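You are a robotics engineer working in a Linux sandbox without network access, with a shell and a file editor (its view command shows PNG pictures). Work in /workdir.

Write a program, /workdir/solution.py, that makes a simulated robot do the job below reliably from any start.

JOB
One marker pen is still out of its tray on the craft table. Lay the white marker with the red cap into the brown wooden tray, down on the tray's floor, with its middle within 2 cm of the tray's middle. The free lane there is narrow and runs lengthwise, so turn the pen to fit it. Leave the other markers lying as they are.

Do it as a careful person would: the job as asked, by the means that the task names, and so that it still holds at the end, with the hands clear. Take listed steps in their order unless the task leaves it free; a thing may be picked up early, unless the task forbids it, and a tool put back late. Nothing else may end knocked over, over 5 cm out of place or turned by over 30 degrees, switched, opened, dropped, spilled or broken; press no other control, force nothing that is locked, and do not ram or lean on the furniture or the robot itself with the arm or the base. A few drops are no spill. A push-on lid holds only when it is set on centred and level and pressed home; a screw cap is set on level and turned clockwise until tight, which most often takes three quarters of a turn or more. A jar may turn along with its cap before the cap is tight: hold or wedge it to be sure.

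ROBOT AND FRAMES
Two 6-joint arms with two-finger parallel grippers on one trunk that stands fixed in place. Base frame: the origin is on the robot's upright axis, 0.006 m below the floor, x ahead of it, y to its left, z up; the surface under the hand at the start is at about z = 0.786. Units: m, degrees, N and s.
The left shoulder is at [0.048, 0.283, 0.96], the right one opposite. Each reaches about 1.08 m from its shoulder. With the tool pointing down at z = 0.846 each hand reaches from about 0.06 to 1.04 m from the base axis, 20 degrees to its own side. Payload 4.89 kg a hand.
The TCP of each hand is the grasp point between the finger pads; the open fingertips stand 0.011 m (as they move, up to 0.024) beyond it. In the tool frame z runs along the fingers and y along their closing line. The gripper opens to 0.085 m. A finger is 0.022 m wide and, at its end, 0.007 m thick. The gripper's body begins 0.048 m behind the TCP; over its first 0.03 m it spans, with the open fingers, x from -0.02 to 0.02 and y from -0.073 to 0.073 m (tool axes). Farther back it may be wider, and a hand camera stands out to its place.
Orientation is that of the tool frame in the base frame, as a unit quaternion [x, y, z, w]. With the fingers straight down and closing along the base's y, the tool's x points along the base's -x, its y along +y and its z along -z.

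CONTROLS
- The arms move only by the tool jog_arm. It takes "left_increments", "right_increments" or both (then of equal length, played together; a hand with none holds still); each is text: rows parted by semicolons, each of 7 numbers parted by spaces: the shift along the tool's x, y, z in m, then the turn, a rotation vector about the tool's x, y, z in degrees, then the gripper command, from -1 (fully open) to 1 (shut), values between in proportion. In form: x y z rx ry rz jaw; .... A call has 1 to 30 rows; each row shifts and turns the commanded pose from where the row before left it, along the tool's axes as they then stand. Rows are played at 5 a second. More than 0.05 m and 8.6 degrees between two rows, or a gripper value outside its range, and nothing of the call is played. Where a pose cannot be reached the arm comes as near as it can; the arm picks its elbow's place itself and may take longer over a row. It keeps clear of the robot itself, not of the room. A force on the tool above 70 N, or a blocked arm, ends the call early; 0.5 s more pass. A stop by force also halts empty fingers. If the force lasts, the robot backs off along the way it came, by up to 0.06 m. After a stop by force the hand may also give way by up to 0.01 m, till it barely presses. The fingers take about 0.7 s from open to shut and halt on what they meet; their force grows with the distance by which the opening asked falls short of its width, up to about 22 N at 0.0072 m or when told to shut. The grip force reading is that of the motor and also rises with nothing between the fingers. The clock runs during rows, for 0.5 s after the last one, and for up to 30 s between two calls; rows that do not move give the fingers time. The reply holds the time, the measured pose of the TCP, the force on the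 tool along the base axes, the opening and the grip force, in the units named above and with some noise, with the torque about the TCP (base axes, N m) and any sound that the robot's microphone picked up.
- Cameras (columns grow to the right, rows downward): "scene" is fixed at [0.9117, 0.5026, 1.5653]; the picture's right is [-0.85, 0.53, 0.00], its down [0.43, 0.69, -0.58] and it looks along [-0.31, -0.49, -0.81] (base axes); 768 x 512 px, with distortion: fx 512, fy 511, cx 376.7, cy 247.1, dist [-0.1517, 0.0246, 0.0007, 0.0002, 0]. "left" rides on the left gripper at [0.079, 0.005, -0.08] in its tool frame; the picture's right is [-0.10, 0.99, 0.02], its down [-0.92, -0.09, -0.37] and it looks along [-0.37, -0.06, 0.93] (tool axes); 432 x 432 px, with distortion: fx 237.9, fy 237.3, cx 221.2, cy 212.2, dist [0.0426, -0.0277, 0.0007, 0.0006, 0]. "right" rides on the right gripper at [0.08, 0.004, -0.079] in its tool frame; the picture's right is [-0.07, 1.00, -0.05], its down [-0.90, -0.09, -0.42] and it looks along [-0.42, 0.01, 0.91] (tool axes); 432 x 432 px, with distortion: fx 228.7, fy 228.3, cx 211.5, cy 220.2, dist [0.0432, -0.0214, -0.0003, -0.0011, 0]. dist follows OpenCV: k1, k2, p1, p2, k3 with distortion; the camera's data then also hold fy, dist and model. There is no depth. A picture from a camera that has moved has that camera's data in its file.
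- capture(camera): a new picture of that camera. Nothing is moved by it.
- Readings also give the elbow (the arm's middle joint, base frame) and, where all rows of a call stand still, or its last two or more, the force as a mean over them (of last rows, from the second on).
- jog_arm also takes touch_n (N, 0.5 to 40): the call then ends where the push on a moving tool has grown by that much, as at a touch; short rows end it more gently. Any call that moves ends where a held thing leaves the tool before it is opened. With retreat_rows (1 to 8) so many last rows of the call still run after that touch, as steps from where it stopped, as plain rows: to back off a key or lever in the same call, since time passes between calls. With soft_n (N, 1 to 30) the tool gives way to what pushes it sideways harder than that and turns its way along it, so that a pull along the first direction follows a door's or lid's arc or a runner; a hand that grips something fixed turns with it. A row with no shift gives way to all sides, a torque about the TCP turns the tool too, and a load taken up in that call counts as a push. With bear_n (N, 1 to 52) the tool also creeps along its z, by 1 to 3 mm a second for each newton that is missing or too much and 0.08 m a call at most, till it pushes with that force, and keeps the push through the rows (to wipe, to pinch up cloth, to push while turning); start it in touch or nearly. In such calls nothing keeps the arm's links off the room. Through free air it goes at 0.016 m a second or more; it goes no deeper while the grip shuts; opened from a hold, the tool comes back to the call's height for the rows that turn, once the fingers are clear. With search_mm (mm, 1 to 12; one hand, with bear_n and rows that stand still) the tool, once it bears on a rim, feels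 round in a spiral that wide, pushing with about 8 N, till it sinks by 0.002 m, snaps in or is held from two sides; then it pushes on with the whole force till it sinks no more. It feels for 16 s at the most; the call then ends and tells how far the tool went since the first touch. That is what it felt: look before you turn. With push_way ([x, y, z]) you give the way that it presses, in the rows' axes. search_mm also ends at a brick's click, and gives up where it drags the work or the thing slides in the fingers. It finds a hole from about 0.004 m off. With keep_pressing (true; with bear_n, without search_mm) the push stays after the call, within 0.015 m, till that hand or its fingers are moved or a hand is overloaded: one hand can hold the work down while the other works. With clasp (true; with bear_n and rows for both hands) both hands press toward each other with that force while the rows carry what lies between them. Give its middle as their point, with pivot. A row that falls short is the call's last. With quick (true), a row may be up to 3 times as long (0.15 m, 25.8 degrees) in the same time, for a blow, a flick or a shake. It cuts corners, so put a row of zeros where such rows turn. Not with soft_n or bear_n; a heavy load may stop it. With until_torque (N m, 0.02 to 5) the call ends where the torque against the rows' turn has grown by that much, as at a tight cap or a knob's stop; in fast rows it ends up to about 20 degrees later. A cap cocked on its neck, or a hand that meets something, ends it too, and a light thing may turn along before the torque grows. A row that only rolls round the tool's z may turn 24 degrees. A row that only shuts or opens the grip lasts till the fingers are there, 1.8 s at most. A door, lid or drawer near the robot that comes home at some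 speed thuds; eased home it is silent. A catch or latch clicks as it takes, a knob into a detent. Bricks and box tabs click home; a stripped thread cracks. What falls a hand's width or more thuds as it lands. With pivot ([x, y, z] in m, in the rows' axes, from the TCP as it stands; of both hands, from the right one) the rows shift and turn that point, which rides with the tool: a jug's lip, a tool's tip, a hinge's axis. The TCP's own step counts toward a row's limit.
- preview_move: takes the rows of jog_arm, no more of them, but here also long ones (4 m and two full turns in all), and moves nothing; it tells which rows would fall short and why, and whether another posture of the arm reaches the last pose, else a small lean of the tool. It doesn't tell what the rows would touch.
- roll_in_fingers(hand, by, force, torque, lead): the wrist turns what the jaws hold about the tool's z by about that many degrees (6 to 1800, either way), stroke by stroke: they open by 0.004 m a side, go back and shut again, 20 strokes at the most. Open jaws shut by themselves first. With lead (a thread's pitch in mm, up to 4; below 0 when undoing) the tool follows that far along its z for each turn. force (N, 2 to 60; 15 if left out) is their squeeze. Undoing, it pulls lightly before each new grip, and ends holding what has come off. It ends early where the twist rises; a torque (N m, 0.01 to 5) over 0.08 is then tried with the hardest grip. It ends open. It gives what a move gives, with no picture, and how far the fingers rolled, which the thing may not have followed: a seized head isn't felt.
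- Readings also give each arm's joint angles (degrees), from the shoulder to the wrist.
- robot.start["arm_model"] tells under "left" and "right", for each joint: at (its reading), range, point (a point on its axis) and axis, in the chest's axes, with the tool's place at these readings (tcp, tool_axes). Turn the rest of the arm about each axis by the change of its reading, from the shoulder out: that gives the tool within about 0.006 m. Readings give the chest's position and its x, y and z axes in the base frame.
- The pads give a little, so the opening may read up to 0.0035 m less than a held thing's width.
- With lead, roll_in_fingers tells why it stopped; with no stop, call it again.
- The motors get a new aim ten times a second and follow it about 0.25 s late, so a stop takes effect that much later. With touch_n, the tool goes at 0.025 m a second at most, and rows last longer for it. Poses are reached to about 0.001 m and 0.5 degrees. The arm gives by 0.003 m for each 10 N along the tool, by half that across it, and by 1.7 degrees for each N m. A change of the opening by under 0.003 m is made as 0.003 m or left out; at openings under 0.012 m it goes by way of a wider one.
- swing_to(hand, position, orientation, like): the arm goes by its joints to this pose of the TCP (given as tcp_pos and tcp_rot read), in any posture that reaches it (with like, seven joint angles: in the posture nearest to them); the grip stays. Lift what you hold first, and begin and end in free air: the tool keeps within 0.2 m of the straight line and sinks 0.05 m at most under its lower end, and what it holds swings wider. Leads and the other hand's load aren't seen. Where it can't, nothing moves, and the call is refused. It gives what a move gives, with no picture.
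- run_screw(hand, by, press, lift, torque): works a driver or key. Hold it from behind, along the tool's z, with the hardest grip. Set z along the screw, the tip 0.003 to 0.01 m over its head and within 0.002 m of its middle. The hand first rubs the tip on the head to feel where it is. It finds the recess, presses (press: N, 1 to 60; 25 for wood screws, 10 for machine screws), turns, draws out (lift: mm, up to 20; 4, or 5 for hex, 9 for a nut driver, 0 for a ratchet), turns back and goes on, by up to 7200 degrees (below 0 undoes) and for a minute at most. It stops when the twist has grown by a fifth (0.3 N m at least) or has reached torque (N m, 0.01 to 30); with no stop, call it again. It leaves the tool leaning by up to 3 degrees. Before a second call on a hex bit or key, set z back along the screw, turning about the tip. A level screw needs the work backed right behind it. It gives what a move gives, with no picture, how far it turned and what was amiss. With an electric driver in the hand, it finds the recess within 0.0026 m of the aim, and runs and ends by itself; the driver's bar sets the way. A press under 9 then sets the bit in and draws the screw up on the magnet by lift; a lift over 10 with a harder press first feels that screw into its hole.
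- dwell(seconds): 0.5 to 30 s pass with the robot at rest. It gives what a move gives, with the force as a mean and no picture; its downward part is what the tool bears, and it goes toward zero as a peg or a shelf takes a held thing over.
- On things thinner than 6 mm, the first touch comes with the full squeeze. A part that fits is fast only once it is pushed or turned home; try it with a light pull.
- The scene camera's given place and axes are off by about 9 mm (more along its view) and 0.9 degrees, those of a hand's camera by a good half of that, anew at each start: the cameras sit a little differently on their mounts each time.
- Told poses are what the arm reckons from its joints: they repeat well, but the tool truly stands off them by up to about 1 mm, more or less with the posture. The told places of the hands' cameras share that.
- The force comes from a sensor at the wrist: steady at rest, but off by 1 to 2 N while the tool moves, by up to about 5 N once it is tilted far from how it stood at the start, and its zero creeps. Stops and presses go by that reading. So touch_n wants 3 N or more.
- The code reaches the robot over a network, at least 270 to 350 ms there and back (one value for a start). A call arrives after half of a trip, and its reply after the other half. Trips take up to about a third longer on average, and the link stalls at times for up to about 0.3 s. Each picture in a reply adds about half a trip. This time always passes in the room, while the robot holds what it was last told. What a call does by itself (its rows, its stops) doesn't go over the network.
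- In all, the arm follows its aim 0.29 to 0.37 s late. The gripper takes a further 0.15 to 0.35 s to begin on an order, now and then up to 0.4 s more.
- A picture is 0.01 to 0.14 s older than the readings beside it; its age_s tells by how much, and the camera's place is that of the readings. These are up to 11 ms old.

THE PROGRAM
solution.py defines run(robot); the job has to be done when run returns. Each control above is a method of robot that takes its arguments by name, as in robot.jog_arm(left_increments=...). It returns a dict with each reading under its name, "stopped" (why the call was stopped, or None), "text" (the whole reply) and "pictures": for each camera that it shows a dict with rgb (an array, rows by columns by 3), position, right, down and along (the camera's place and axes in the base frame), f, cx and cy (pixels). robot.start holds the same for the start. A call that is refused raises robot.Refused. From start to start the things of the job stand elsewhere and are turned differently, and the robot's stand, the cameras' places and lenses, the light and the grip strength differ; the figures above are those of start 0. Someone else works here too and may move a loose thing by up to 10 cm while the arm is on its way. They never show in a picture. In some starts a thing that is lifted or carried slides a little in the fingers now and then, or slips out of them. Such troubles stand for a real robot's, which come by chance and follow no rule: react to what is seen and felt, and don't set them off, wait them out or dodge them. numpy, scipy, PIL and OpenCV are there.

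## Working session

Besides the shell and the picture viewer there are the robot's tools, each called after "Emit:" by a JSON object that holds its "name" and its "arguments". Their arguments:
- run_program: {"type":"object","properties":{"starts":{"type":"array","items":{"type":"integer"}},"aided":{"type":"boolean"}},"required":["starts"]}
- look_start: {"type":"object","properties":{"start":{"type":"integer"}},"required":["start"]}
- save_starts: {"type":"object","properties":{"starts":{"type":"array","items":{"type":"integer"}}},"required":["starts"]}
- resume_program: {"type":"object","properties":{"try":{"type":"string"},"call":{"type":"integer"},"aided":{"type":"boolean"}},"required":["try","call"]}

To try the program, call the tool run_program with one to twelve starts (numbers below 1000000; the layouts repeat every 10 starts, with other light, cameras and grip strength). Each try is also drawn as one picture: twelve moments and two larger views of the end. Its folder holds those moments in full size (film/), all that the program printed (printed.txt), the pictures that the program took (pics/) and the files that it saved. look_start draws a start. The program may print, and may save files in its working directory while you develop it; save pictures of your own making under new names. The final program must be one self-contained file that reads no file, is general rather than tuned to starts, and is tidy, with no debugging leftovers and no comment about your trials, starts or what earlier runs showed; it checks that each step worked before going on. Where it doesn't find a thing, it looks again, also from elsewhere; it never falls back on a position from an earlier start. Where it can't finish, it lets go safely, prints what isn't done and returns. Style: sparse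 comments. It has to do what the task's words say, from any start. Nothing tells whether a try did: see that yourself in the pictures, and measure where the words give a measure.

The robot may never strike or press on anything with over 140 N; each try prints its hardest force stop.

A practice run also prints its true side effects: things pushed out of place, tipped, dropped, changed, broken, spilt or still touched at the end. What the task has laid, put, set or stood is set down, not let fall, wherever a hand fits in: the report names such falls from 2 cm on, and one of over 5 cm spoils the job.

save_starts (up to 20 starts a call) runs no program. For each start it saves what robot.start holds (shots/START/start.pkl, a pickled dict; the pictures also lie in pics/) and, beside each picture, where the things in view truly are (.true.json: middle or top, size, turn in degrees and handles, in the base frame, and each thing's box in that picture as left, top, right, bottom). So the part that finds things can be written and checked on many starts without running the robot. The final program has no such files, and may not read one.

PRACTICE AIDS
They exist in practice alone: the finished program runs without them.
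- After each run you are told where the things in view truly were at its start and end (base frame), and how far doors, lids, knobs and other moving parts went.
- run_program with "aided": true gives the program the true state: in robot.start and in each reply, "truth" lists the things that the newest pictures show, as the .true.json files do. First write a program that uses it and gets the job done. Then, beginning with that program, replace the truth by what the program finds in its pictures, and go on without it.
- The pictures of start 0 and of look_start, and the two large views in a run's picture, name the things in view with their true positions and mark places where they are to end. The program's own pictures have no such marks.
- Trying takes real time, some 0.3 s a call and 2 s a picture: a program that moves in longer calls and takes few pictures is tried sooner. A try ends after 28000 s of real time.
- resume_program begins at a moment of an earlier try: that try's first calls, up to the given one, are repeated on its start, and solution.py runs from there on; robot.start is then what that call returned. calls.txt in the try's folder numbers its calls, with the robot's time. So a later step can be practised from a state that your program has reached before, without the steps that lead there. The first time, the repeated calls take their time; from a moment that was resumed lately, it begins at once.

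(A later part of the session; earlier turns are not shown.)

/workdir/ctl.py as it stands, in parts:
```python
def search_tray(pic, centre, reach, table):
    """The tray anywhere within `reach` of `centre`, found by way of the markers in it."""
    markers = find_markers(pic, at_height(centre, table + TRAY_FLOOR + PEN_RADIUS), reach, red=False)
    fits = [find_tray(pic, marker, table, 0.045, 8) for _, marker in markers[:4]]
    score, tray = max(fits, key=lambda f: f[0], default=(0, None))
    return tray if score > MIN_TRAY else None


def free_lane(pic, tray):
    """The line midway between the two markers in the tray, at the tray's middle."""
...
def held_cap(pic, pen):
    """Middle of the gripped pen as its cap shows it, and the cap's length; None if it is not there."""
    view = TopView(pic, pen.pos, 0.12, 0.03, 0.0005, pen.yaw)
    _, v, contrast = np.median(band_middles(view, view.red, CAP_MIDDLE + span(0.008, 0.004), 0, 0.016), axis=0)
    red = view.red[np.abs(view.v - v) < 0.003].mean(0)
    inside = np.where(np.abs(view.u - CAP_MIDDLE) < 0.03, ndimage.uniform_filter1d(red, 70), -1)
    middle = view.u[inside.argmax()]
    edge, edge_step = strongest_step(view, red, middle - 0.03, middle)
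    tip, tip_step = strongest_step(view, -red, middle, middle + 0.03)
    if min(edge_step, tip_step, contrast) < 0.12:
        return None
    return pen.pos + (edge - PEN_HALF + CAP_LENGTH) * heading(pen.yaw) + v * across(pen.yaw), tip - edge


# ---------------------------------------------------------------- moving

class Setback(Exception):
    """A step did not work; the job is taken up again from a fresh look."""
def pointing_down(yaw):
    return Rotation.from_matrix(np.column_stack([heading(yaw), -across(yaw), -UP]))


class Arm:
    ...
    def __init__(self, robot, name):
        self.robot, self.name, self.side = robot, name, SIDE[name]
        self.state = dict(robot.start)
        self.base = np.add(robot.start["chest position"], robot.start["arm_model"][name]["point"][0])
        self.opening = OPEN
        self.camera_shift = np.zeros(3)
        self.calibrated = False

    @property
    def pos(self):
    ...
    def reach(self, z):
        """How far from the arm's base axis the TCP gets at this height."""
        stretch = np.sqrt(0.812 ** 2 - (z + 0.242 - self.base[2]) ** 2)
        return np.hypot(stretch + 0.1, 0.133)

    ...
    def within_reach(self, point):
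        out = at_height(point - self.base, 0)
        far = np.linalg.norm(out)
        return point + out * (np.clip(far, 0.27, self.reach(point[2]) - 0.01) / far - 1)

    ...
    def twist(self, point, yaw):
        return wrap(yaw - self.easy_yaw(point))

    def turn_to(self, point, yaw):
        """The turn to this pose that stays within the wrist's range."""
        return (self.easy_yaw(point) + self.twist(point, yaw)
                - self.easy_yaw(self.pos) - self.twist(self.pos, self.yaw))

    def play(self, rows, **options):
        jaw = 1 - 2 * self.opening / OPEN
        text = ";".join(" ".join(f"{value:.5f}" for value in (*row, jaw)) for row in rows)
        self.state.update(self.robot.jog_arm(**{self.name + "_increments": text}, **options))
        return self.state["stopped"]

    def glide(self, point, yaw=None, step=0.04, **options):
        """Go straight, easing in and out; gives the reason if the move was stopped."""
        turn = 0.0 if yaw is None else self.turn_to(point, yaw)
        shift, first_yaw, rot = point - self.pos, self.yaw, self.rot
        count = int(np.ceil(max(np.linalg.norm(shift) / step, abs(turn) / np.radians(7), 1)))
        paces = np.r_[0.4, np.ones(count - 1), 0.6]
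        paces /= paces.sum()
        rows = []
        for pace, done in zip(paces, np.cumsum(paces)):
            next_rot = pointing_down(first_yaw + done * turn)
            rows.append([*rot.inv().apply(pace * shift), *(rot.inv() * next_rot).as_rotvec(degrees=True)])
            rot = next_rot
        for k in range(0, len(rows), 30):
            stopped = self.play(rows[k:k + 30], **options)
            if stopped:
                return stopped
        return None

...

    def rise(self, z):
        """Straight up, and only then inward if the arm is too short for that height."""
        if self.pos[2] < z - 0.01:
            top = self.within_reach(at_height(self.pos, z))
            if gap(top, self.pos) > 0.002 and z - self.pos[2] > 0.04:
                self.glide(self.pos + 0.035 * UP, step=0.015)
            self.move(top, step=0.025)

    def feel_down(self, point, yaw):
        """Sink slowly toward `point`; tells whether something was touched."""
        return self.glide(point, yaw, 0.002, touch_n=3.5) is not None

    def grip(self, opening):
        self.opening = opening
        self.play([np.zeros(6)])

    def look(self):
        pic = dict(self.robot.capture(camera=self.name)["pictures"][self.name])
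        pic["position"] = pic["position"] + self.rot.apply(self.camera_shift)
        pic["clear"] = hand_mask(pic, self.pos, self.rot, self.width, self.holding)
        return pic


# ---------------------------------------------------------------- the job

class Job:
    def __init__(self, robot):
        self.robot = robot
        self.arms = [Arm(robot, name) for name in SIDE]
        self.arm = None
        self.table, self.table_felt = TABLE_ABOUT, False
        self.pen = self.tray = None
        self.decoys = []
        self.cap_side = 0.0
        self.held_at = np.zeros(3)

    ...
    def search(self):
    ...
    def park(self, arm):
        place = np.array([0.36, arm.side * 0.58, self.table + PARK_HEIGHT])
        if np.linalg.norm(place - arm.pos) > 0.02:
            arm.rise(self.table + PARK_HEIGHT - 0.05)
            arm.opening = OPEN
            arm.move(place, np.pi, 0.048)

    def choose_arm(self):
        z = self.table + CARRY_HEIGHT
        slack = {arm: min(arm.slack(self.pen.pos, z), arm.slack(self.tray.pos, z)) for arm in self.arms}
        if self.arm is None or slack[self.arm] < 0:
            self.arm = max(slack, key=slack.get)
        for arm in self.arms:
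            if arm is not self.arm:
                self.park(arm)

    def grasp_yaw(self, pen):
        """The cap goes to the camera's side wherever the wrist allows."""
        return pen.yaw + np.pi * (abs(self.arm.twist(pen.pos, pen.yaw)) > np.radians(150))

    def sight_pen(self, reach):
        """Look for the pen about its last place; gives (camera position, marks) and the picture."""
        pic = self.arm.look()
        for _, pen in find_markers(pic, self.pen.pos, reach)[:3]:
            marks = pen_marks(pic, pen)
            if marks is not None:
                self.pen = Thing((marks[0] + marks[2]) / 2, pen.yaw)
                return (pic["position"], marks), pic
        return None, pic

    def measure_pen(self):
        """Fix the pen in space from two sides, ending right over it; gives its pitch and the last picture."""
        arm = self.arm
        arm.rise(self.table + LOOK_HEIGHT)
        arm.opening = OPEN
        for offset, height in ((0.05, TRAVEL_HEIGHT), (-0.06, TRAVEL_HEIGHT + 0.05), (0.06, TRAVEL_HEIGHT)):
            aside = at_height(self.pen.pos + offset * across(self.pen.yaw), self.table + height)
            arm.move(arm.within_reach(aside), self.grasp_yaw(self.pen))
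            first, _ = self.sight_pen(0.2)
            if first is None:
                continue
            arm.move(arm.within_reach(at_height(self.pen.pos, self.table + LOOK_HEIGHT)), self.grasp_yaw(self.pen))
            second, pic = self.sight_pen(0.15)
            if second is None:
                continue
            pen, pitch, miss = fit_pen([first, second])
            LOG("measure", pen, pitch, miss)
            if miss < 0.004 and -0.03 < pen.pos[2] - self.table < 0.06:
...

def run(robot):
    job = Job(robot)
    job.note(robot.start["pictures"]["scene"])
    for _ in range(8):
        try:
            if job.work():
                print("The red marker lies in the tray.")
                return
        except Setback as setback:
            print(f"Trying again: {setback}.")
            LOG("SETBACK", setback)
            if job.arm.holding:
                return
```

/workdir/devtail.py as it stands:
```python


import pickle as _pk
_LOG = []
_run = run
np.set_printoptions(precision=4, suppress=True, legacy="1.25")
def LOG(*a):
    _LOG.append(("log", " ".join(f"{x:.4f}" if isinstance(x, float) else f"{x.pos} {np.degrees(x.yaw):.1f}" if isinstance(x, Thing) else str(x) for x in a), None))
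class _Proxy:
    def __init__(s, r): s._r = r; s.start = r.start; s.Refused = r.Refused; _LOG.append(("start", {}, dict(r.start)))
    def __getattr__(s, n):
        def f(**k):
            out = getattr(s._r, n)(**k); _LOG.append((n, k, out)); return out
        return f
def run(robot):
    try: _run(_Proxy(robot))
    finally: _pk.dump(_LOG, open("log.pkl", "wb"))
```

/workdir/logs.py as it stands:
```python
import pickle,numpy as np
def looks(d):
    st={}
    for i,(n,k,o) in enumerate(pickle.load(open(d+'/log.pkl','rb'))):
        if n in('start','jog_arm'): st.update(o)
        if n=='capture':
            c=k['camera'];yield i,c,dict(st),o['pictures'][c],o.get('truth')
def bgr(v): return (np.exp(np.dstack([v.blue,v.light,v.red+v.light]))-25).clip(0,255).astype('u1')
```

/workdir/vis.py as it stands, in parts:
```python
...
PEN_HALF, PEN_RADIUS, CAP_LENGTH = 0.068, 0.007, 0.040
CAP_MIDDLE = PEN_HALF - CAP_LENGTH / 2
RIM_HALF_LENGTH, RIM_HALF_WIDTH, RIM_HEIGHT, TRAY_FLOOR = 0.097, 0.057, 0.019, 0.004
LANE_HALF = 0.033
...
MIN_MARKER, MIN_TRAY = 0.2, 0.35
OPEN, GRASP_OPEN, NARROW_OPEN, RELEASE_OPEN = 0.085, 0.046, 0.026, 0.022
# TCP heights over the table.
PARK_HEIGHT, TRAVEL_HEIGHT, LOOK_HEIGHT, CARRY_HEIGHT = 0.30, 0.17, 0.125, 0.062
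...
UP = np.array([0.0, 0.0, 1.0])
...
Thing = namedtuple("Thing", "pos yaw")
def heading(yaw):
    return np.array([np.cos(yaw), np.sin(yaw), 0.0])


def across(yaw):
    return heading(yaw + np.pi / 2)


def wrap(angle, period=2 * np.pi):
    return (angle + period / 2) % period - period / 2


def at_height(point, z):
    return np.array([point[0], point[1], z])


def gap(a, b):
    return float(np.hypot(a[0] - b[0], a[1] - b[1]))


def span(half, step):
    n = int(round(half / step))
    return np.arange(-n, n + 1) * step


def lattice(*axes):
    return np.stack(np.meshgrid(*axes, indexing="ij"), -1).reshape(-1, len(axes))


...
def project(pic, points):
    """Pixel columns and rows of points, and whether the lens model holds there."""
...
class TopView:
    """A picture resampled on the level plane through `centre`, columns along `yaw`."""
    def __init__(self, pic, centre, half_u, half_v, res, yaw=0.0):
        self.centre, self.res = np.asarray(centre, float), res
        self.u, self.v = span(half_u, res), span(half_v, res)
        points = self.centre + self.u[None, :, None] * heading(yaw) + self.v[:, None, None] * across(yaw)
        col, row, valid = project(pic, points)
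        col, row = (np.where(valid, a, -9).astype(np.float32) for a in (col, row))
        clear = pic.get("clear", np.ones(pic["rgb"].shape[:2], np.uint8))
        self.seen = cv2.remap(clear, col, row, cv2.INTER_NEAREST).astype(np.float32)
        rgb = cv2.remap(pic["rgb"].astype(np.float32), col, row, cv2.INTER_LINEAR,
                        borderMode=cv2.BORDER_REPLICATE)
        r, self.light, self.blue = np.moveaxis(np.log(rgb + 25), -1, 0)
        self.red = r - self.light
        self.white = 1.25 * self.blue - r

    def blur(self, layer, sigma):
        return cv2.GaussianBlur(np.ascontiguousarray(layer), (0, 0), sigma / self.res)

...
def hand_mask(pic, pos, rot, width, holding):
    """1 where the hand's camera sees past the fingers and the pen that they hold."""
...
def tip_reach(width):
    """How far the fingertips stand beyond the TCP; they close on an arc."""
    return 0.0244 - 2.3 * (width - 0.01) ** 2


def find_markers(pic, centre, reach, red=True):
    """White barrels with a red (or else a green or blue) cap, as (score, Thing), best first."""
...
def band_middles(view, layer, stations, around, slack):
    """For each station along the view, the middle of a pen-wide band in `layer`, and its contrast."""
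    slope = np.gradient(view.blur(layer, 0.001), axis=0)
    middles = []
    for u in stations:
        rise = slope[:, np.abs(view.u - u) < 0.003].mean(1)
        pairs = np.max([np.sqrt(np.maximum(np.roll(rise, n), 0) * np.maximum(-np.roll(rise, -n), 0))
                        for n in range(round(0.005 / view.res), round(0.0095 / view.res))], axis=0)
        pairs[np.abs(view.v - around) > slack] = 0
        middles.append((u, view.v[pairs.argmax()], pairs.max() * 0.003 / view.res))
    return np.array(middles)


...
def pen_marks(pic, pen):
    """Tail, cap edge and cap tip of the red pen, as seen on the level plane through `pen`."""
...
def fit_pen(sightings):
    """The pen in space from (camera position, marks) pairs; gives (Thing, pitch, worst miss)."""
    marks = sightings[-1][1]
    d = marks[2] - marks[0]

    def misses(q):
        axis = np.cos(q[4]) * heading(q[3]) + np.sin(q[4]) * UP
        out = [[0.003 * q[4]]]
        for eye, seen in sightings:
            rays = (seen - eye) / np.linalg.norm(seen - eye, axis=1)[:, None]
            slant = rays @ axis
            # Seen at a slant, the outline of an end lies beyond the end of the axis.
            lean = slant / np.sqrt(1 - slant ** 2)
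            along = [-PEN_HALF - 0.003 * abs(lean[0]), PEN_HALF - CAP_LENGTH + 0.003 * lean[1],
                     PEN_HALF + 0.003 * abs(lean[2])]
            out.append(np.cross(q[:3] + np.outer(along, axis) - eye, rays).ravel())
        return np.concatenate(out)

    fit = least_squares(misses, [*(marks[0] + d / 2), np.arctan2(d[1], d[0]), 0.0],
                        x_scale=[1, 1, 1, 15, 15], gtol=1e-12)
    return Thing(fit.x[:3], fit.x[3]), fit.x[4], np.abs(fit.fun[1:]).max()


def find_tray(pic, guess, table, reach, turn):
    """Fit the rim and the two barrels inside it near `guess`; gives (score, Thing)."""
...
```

View /workdir/view/a.png

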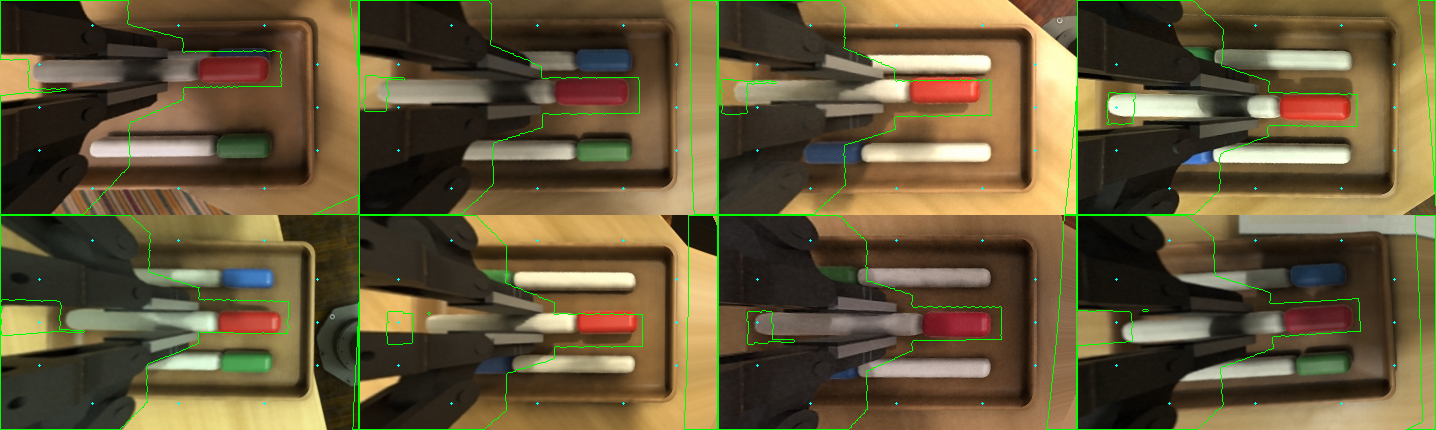

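```bash
cd /workdir; python - <<'E'
s=open('vis.py').read()
s=s.replace("= 0.097, 0.057, 0.019, 0.004","= 0.099, 0.058, 0.019, 0.004")
s=s.replace("    return np.array(middles)\n","    return np.reshape(middles, (-1, 3))\n")
s=s.replace("""        points = self.centre + self.u[None, :, None] * heading(yaw) + self.v[:, None, None] * across(yaw)
        col, row, valid = project(pic, points)""","""        self.points = self.centre + self.u[None, :, None] * heading(yaw) + self.v[:, None, None] * across(yaw)
        col, row, valid = project(pic, self.points)""")
s=s.replace('''def span(half''','''def relative(points, thing):
    """Offsets of points along and across a thing."""
    return (points - thing.pos) @ heading(thing.yaw), (points - thing.pos) @ across(thing.yaw)


def outside(points, thing, half_length, half_width):
    """How far points lie outside a rectangle about a thing; negative within it."""
    u, v = relative(points, thing)
    return np.maximum(np.abs(u) - half_length, np.abs(v) - half_width)


def span(half''')
c=open('ctl.py').read()
k=c.index('# ---------------------------------------------------------------- moving')
s+=c[:k]
s=s.replace("(edge - PEN_HALF + CAP_LENGTH) * heading","((edge + tip) / 2 - CAP_MIDDLE) * heading")
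s+='''def fingers_middle(pic, tips, width):
    """How far to the left of `tips` the picture puts the gap between the open fingertips."""
    view = TopView(pic, tips.pos, 0.025, width / 2 + 0.025, 0.0005, tips.yaw)
    warm = view.blur(view.red + 1.3 * view.light - view.blue, 0.0007)
    rise = np.gradient(warm[:, np.abs(view.u + 0.008) < 0.004].mean(1))
    halves = np.arange(round(0.44 * width / view.res), round(0.58 * width / view.res))
    pairs = np.max([np.minimum(np.roll(rise, n), -np.roll(rise, -n)) for n in halves], axis=0)
    pairs[np.abs(view.v) > 0.014] = 0
    return view.v[pairs.argmax()] if pairs.max() > 0.04 else None


class TableMap:
    """Distances to the other things and to the table's edge, from pictures of the hand camera."""

    def __init__(self, pics, pen, tray, table):
        half = gap(pen.pos, tray.pos) / 2 + 0.25
        views = [TopView(pic, at_height((pen.pos + tray.pos) / 2, table + 0.02), half, half, 0.003) for pic in pics]
        self.view = views[0]
        to_pen = outside(self.view.points, pen, PEN_HALF, PEN_RADIUS)
        to_tray = outside(self.view.points, tray, RIM_HALF_LENGTH, RIM_HALF_WIDTH)
        known = np.minimum(to_pen, to_tray)
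        bare, seen = np.zeros((2, *known.shape), bool)
        for view in views:
            visible = ndimage.minimum_filter(view.seen, 9) > 0
            near = visible & (known > 0.015) & (known < 0.1)
            if near.sum() > 200:
                seen |= visible
                bare |= visible & self.like_table(view, near)
        labels, _ = ndimage.label(ndimage.binary_opening(bare, iterations=3))
        top = np.ones(known.shape, np.uint8)
        if labels.any():
            largest = labels == np.bincount(labels[labels > 0]).argmax()
            hull = cv2.convexHull(cv2.findNonZero(largest.astype(np.uint8)))
            top = cv2.fillConvexPoly(np.zeros_like(top), hull, 1)
        self.to_edge = ndimage.distance_transform_edt(np.pad(top, 1))[1:-1, 1:-1] * self.view.res
        things = ndimage.binary_opening(seen & ~bare & (known > 0.012) & (self.to_edge > 0.012))
        things[0, 0] = True
        self.to_things = ndimage.distance_transform_edt(~things) * self.view.res

    @staticmethod
    def like_table(view, near):
        rgb = np.exp(np.dstack([view.red + view.light, view.light, view.blue])) - 24
        total = rgb.sum(2)
        chroma = (rgb[..., 0] - rgb[..., 1] + 1j * (rgb[..., 1] - rgb[..., 2])) / total
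        sample = near & (total > np.percentile(total[near], 40))
        ratio = chroma / complex(np.median(chroma[sample].real), np.median(chroma[sample].imag))
        return (np.abs(np.angle(ratio)) < 0.45) & (np.abs(ratio) > 0.5) & (total > 0.33 * np.median(total[sample]))

    def room(self, poses, points):
        return self.view.sample(self.to_things, poses, points).min(1)

    def inland(self, poses):
        return self.view.sample(self.to_edge, poses, np.zeros((1, 2)))[:, 0]
'''
open('vis.py','w').write(s)
c='\n\n'+c[k:]

a=c.index('    def glide(');b=c.index('    def rise(')
c=c[:a]+'''    def follow(self, route, step, **options):
        """Go along rows of (x, y, z, turn), easing in and out; gives the reason if it was stopped."""
        legs = np.diff(route, axis=0)
        effort = np.maximum(np.linalg.norm(legs[:, :3], axis=1) / step, np.abs(legs[:, 3]) / np.radians(7))
        effort = np.r_[0, np.cumsum(effort + 1e-6)]
        count = int(np.ceil(effort[-1]))
        stops = np.r_[np.arange(count) + 0.5, count] * effort[-1] / count
        rows, pos, rot = [], self.pos, self.rot
        for *point, turn in np.transpose([np.interp(stops, effort, column) for column in route.T]):
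            next_rot = pointing_down(self.yaw + turn)
            rows.append([*rot.inv().apply(point - pos), *(rot.inv() * next_rot).as_rotvec(degrees=True)])
            pos, rot = np.array(point), next_rot
        for k in range(0, len(rows), 30):
            stopped = self.play(rows[k:k + 30], **options)
            if stopped:
                return stopped
        return None

    def line(self, point, yaw=None):
        return np.array([[*self.pos, 0.0], [*point, 0.0 if yaw is None else self.turn_to(point, yaw)]])

    def travel(self, route, step):
        was_holding = self.holding
        stopped = self.follow(route, step)
        if was_holding and not self.holding:
            raise Setback("the marker slipped out of the fingers")
        if stopped or np.linalg.norm(route[-1, :3] - self.pos) > 0.01:
            raise Setback(f"the {self.name} hand did not get to its place")

    def move(self, point, yaw=None, step=0.04):
        self.travel(self.line(point, yaw), step)

'''+c[b:]
c=c.replace("self.glide(self.pos + 0.035 * UP, step=0.015)","self.move(self.pos + 0.035 * UP, step=0.015)")
c=c.replace("return self.glide(point, yaw, 0.002, touch_n=3.5) is not None","return self.follow(self.line(point, yaw), 0.002, touch_n=3.5) is not None")
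a=c.index('    def look(');b=c.index('# ---------------------------------------------------------------- the job')
c=c[:a]+'''    def look(self):
        pic = dict(self.robot.capture(camera=self.name)["pictures"][self.name])
        pic["position"] = pic["position"] + self.rot.apply(self.camera_shift)
        pic["clear"] = hand_mask(pic, self.pos, self.rot, self.width, self.holding)
        self.pictures.append((pic, self.rot))
        return pic

    def shift_camera(self, shift):
        """Correct the camera's place in the tool frame, also in the pictures already taken."""
        self.camera_shift += shift
        for pic, rot in self.pictures:
            pic["position"] = pic["position"] + rot.apply(shift)


'''+c[b:]
c=c.replace("        self.calibrated = False\n","        self.calibrated = False\n        self.pictures = []\n")
c=c.replace("""        self.decoys = []
""","""        self.decoys = []
        self.tray_pictures, self.pen_pictures = [], []
""")
a=c.index('    def choose_arm(')
c=c[:a]+'''    def choose_arm(self):
        """An arm that reaches both pen and tray, or else the one nearest to the pen."""
        z = self.table + CARRY_HEIGHT
        slack = {arm: min(arm.slack(self.pen.pos, z), arm.slack(self.tray.pos, z)) for arm in self.arms}
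        if max(slack.values()) < 0:
            self.arm = max(self.arms, key=lambda arm: arm.slack(self.pen.pos, z))
        elif self.arm is None or slack[self.arm] < 0:
            self.arm = max(slack, key=slack.get)
        for arm in self.arms:
            if arm is not self.arm:
                self.park(arm)

    def survey_tray(self):
        """Look at the tray, and at the way to it, from above."""
        arm = self.arm
        way = at_height(self.pen.pos - self.tray.pos, 0)
        yaw = np.pi + wrap(np.arctan2(way[1], way[0]) + np.pi / 2, np.pi)
        arm.rise(self.table + LOOK_HEIGHT)
        arm.opening = OPEN
        for share in (0.2, 0.0):
            arm.move(arm.within_reach(at_height(self.tray.pos + share * way, self.table + TRAVEL_HEIGHT)), yaw)
            pic = arm.look()
            tray = search_tray(pic, self.tray.pos, 0.25, self.table)
            if tray is not None:
                self.tray, self.tray_pictures = tray, [pic]
                LOG("survey", tray)
                return
        self.tray = None
        raise Setback("the tray is not where it was last seen")

    def grasp_yaw(self, pen):
        """The cap goes to the camera's side unless that is awkward for the wrist."""
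        def effort(flip):
            strain = max(0, abs(self.arm.twist(pen.pos, pen.yaw + flip)) - np.radians(140))
            return abs(self.arm.turn_to(pen.pos, pen.yaw + flip)) + 0.7 * flip + 15 * strain
        return pen.yaw + min((0, np.pi), key=effort)

    def sight_pen(self, reach):
        """Look for the pen about its last place; gives the picture and the pen's marks in it, or None."""
        pic = self.arm.look()
        for _, pen in find_markers(pic, self.pen.pos, reach)[:3]:
            marks = pen_marks(pic, pen)
            if marks is not None:
                self.pen = Thing((marks[0] + marks[2]) / 2, pen.yaw)
                return pic, marks
        return None

    def measure_pen(self):
        """Fix the pen in space from two sides, ending right over it."""
        arm = self.arm
        arm.rise(self.table + LOOK_HEIGHT)
        arm.opening = OPEN
        side = np.copysign(1, relative(self.tray.pos, self.pen)[1])
        for offset, height in ((0.05, 0.0), (-0.06, 0.05), (0.06, 0.0)):
            aside = at_height(self.pen.pos + side * offset * across(self.pen.yaw), self.table + TRAVEL_HEIGHT)
            arm.move(arm.within_reach(aside + height * UP), self.grasp_yaw(self.pen))
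            first = self.sight_pen(0.2)
            if first is None:
                continue
            arm.move(arm.within_reach(at_height(self.pen.pos, self.table + LOOK_HEIGHT)), self.grasp_yaw(self.pen))
            second = self.sight_pen(0.15)
            if second is None:
                continue
            pen, pitch, miss = fit_pen([first, second])
            LOG("measure", pen, pitch, miss)
            if miss < 0.004 and -0.03 < pen.pos[2] - self.table < 0.06:
                self.pen, self.pitch, self.pen_pictures = pen, pitch, [first[0], second[0]]
                return
        self.decoys.append(self.pen.pos)
        self.pen = None
        raise Setback("the marker is not where it was last seen")

    def table_map(self):
        return TableMap(self.tray_pictures + self.pen_pictures, self.pen, self.tray, self.table)

    def choose_grasp(self):
        """Where along the barrel, and how wide open, the fingers come down clear of other things."""
        pen, surroundings = self.pen, self.table_map()

        def merit(option):
            along, opening = option
            tips = lattice(along + span(0.011, 0.011), np.outer([1, -1], opening / 2 + np.r_[0, 0.008]).ravel())
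            points = pen.pos + np.outer(tips[:, 0], heading(pen.yaw)) + np.outer(tips[:, 1], across(pen.yaw))
            u, v = relative(points, self.tray)
            room = min(surroundings.room(np.array([[*pen.pos[:2], pen.yaw]]), tips)[0],
                       np.abs(outside(points, self.tray, RIM_HALF_LENGTH, RIM_HALF_WIDTH)).min() - 0.003,
                       np.maximum(np.abs(u) - PEN_HALF, np.abs(np.abs(v) - LANE_HALF) - PEN_RADIUS).min())
            return min(room, 0.008) + 0.1 * opening - 0.08 * abs(along)
        return max(lattice([0, 0.012, -0.012, -0.024, -0.036], GRASP_OPENINGS), key=merit)

    def pick(self):
        arm, pen, yaw = self.arm, self.pen, self.grasp_yaw(self.pen)
        along, arm.opening = self.choose_grasp()
        grasp = pen.pos + along * (heading(pen.yaw) + np.sin(self.pitch) * UP)
        arm.move(grasp + 0.047 * UP, yaw, 0.025)
        pic, seen = self.check_still(pen)
        grasp += relative(seen.pos, pen)[1] * across(pen.yaw)
        if not arm.calibrated:
            error = fingers_middle(pic, Thing(arm.pos - tip_reach(arm.width) * UP, yaw), arm.width)
            LOG("fingers", error)
            grasp -= (error or 0.0) * across(yaw)
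        depth = tip_reach(arm.opening) - PEN_RADIUS - (0.003 if arm.calibrated else 0.02)
        touched = arm.feel_down(grasp + depth * UP, yaw)
        ground = arm.pos[2] - tip_reach(arm.opening)
        if touched:
            arm.move(at_height(arm.pos, ground + tip_reach(2 * PEN_RADIUS) + 0.0012))
        pic, seen = self.check_still(seen)
        LOG("touch", touched, ground, seen, along, arm.opening)
        error = ground + PEN_RADIUS - seen.pos[2]
        if not arm.calibrated:
            if not touched or abs(error) > 0.016:
                raise Setback("the fingers did not meet the table beside the marker")
            if not self.table_felt:
                self.table, self.table_felt = ground, True
            arm.shift_camera([0, 0, -error])
            seen = Thing(seen.pos + error * UP, seen.yaw)
        self.pen = seen
        self.cap_side = wrap(pen.yaw - yaw)
        self.held_at = arm.rot.inv().apply(seen.pos - arm.pos) * [1, 0, 1]
        arm.grip(0)
        if not arm.holding:
            raise Setback("the fingers did not close on the marker")
        self.check_hold(arm.look())

    def check_still(self, pen):
        sighting = self.sight_pen(0.12)
        if sighting is not None:
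            seen = fit_pen([sighting])[0]
            along, aside = relative(seen.pos, pen)
            if abs(aside) < 0.005 and abs(along) < 0.015 and abs(wrap(seen.yaw - pen.yaw)) < 0.12:
                return sighting[0], seen
        raise Setback("the marker is not where it was measured")

    def check_hold(self, pic):
        """See how the pen sits in the fingers; as it lies midway between them, this also trues the camera."""
        arm = self.arm
        cap = held_cap(pic, Thing(arm.pos + arm.rot.apply(self.held_at), arm.yaw + self.cap_side))
        if cap is None:
            raise Setback("the marker is not seen in the fingers")
        x, y, _ = arm.rot.inv().apply(cap[0] - arm.pos)
        LOG("hold", x, y, cap[1])
        self.held_at[0] = x
        if not arm.calibrated:
            arm.shift_camera([0, -y, 0])
            arm.calibrated = True

    def plan_carry(self, goal):
        """A low way to `goal` that keeps over the table and clear of things; a high one if there is none."""
        arm, surroundings = self.arm, self.table_map()
        body = np.vstack([lattice(self.held_at[0] + span(PEN_HALF, 0.017), [0.0]), lattice([0.0], [-0.03, 0.03])])
        s = np.linspace(0, 1, 41)
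        plans = []
        for yaw in (goal.yaw, goal.yaw + np.pi):
            if abs(arm.twist(goal.pos, yaw)) > np.radians(150):
                continue
            way = arm.within_reach(at_height(goal.pos - self.held_at[0] * heading(yaw), arm.pos[2])) - arm.pos
            aside, turn = across(np.arctan2(way[1], way[0])), arm.turn_to(goal.pos, yaw)
            for bulge in span(0.09, 0.03):
                points = arm.pos + np.outer(s, way) + np.outer(bulge * np.sin(np.pi * s), aside)
                points = np.array([arm.within_reach(point) for point in points])
                for begin, end in ((0, 0.6), (0, 0.2), (0.3, 0.7), (0.6, 1)):
                    turns = turn * np.clip((s - begin) / (end - begin), 0, 1)
                    poses = np.c_[points[:, :2], arm.yaw + turns]
                    room = surroundings.room(poses, body)
                    cost = (30 * max(0, 0.025 - room[2:].min()) + 20 * np.maximum(0, 0.04 - room).mean()
                            + 3 * np.maximum(0, 0.09 - surroundings.inland(poses)).mean()
                            + 0.3 * abs(bulge) + 0.03 * abs(turn) + 0.02 * abs(end - 0.6))
                    plans.append((cost, room[2:].min(), np.c_[points, turns], bulge, begin, end))
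        _, room, route, *info = min(plans, key=lambda plan: plan[0])
        LOG("carry", room, info, np.degrees(route[-1, 3]))
        if room < 0.012:
            high = route + [0, 0, LOOK_HEIGHT - CARRY_HEIGHT, 0]
            high[:, :3] = [arm.within_reach(point) for point in high[:, :3]]
            route = np.vstack([route[0], high, route[-1]])
        return route

    def sight_tray(self, pic, reach):
        score, tray = find_tray(pic, self.tray, self.table, reach, 300 * reach)
        LOG("tray", score, tray)
        if score > MIN_TRAY:
            self.tray = tray
        return score > MIN_TRAY

    def tool_pose_for(self, place):
        """The TCP's place and yaw that put the held pen down at `place`."""
        yaw = self.arm.yaw + wrap(place.yaw - self.arm.yaw, np.pi)
        return place.pos + PEN_RADIUS * UP - pointing_down(yaw).apply(self.held_at), yaw

    def line_up(self):
        """Bring the pen over the free lane, as both show in one picture; gives the lane."""
        arm = self.arm
        for _ in range(4):
            pic = arm.look()
            self.check_hold(pic)
            if not self.sight_tray(pic, 0.03) and not self.sight_tray(pic, 0.12):
                break
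            lane = free_lane(pic, self.tray)
            point, yaw = self.tool_pose_for(lane)
            along, aside = relative(arm.pos, Thing(point, yaw))
            LOG("lane", lane, along, aside)
            if abs(aside) < 0.004 and abs(along) < 0.01 and abs(wrap(yaw - arm.yaw)) < 0.05:
                return lane
            arm.move(arm.within_reach(at_height(point, arm.pos[2])), yaw, 0.015)
        self.tray_pictures = []
        raise Setback("the free lane is not seen under the hand")

    def set_down(self, place):
        arm = self.arm
        point, yaw = self.tool_pose_for(place)
        touched = arm.feel_down(point - 0.005 * UP, yaw)
        LOG("down", touched, arm.pos - point)
        self.let_go()

    def let_go(self):
        arm = self.arm
        arm.move(arm.pos + 0.0008 * UP)
        arm.grip(RELEASE_OPEN)
        arm.move(arm.pos + 0.035 * UP, step=0.01)

    def place(self):
        arm = self.arm
        self.sight_tray(self.tray_pictures[0], 0.02)
        arm.move(at_height(arm.pos, self.table + CARRY_HEIGHT), step=0.012)
        arm.travel(self.plan_carry(self.tray), 0.03)
        self.set_down(self.line_up())

    def work(self):
        self.search()
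        self.choose_arm()
        if not self.tray_pictures:
            self.survey_tray()
        self.measure_pen()
        if gap(self.pen.pos, self.tray.pos) < 0.1 and self.sight_tray(self.pen_pictures[-1], 0.05):
            LOG("verify", self.pen.pos - self.tray.pos, self.pitch)
            if gap(self.pen.pos, self.tray.pos) < 0.014 and self.pen.pos[2] - self.tray.pos[2] < 0.013:
                return True
        self.pick()
        try:
            self.place()
        finally:
            self.pen = Thing(at_height(self.arm.pos, self.table + 0.011), self.arm.yaw + self.cap_side)
        return False


'''+c[c.index('def run(robot)'):]
c=c.replace('''        """Sink slowly toward `point`; tells whether something was touched."""
        return self.follow(self.line(point, yaw), 0.002, touch_n=3.5) is not None''','''        """Sink slowly toward `point`, getting over it early; tells whether something was touched."""
        first, last = self.line(point, yaw)
        over = [*last[:2], 0.8 * first[2] + 0.2 * last[2], last[3]]
        return self.follow(np.array([first, over, last]), 0.0025, touch_n=3.5) is not None''')
c=c.replace("0.812 ** 2","0.816 ** 2").replace("self.reach(point[2]) - 0.01)","self.reach(point[2]) - 0.004)")
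open('ctl.py','w').write(c)
s=open('vis.py').read()
s=s.replace("OPEN, GRASP_OPEN, NARROW_OPEN, RELEASE_OPEN = 0.085, 0.046, 0.026, 0.022","OPEN, RELEASE_OPEN, GRASP_OPENINGS = 0.085, 0.022, (0.042, 0.032, 0.024)")
s=s.replace("from (camera position, marks) pairs","from (picture, marks) pairs").replace("        for eye, seen in sightings:\n","        for pic, seen in sightings:\n            eye = pic[\"position\"]\n")
open('vis.py','w').write(s)
E
cat >> devtail.py <<'E'
_tm = Job.table_map
def _table_map(self):
    m = _tm(self)
    v = [TopView(p, m.view.centre, m.view.u[-1], m.view.u[-1], 0.003) for p in self.tray_pictures + self.pen_pictures]
    im = np.zeros((*m.to_edge.shape, 3), np.uint8)
    for w in v:
        im[w.seen > 0] = (np.exp(np.dstack([w.blue, w.light, w.red + w.light])) - 25).clip(0, 255)[w.seen > 0]
    cv2.drawContours(im, cv2.findContours((m.to_things == 0).astype("u1"), 1, 1)[0], -1, (0, 0, 255))
    cv2.drawContours(im, cv2.findContours((m.to_edge > 0).astype("u1"), 1, 1)[0], -1, (0, 255, 0))
    cv2.imwrite("map.png", im)
    return m
Job.table_map = _table_map
E
cat vis.py ctl.py devtail.py > solution.py
cat > t6.py <<'E'
from logs import *
from solution import *
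for s in (0,2,3,4,5,6,7,8):
    d=f'runs/006_start{s}';o=[]
    for i,c,st,pic,T in looks(d):
        if c!='scene' and .04<st[c+'_width']<.05:
            pos=np.array(st[c+'_tcp_pos']);R=Rotation.from_quat(st[c+'_tcp_rot']);x=R.apply([1,0,0]);yaw=np.arctan2(x[1],x[0]);w=st[c+'_width']
            o.append(fingers_middle(pic,Thing(pos-tip_reach(w)*UP,yaw),w))
    print(s,o,[k for n,k,_ in pickle.load(open(d+'/log.pkl','rb')) if n=='log' and k.startswith('hold')][0])
E
python t6.py
```

```text
0 [0.0005, None] hold -0.0038 -0.0010 0.0425
2 [-0.003, None] hold -0.0022 0.0025 0.0415
3 [-0.004, None] hold -0.0025 0.0040 0.0415
4 [-0.0015, -0.0005, None] hold -0.0014 0.0010 0.0425
5 [0.004, 0.0045000000000000005] hold -0.0018 -0.0050 0.0415
6 [-0.0045000000000000005, None] hold -0.0010 0.0060 0.0410
7 [0.001, None] hold -0.0028 -0.0010 0.0415
8 [0.002, None] hold -0.0007 -0.0015 0.0415
```

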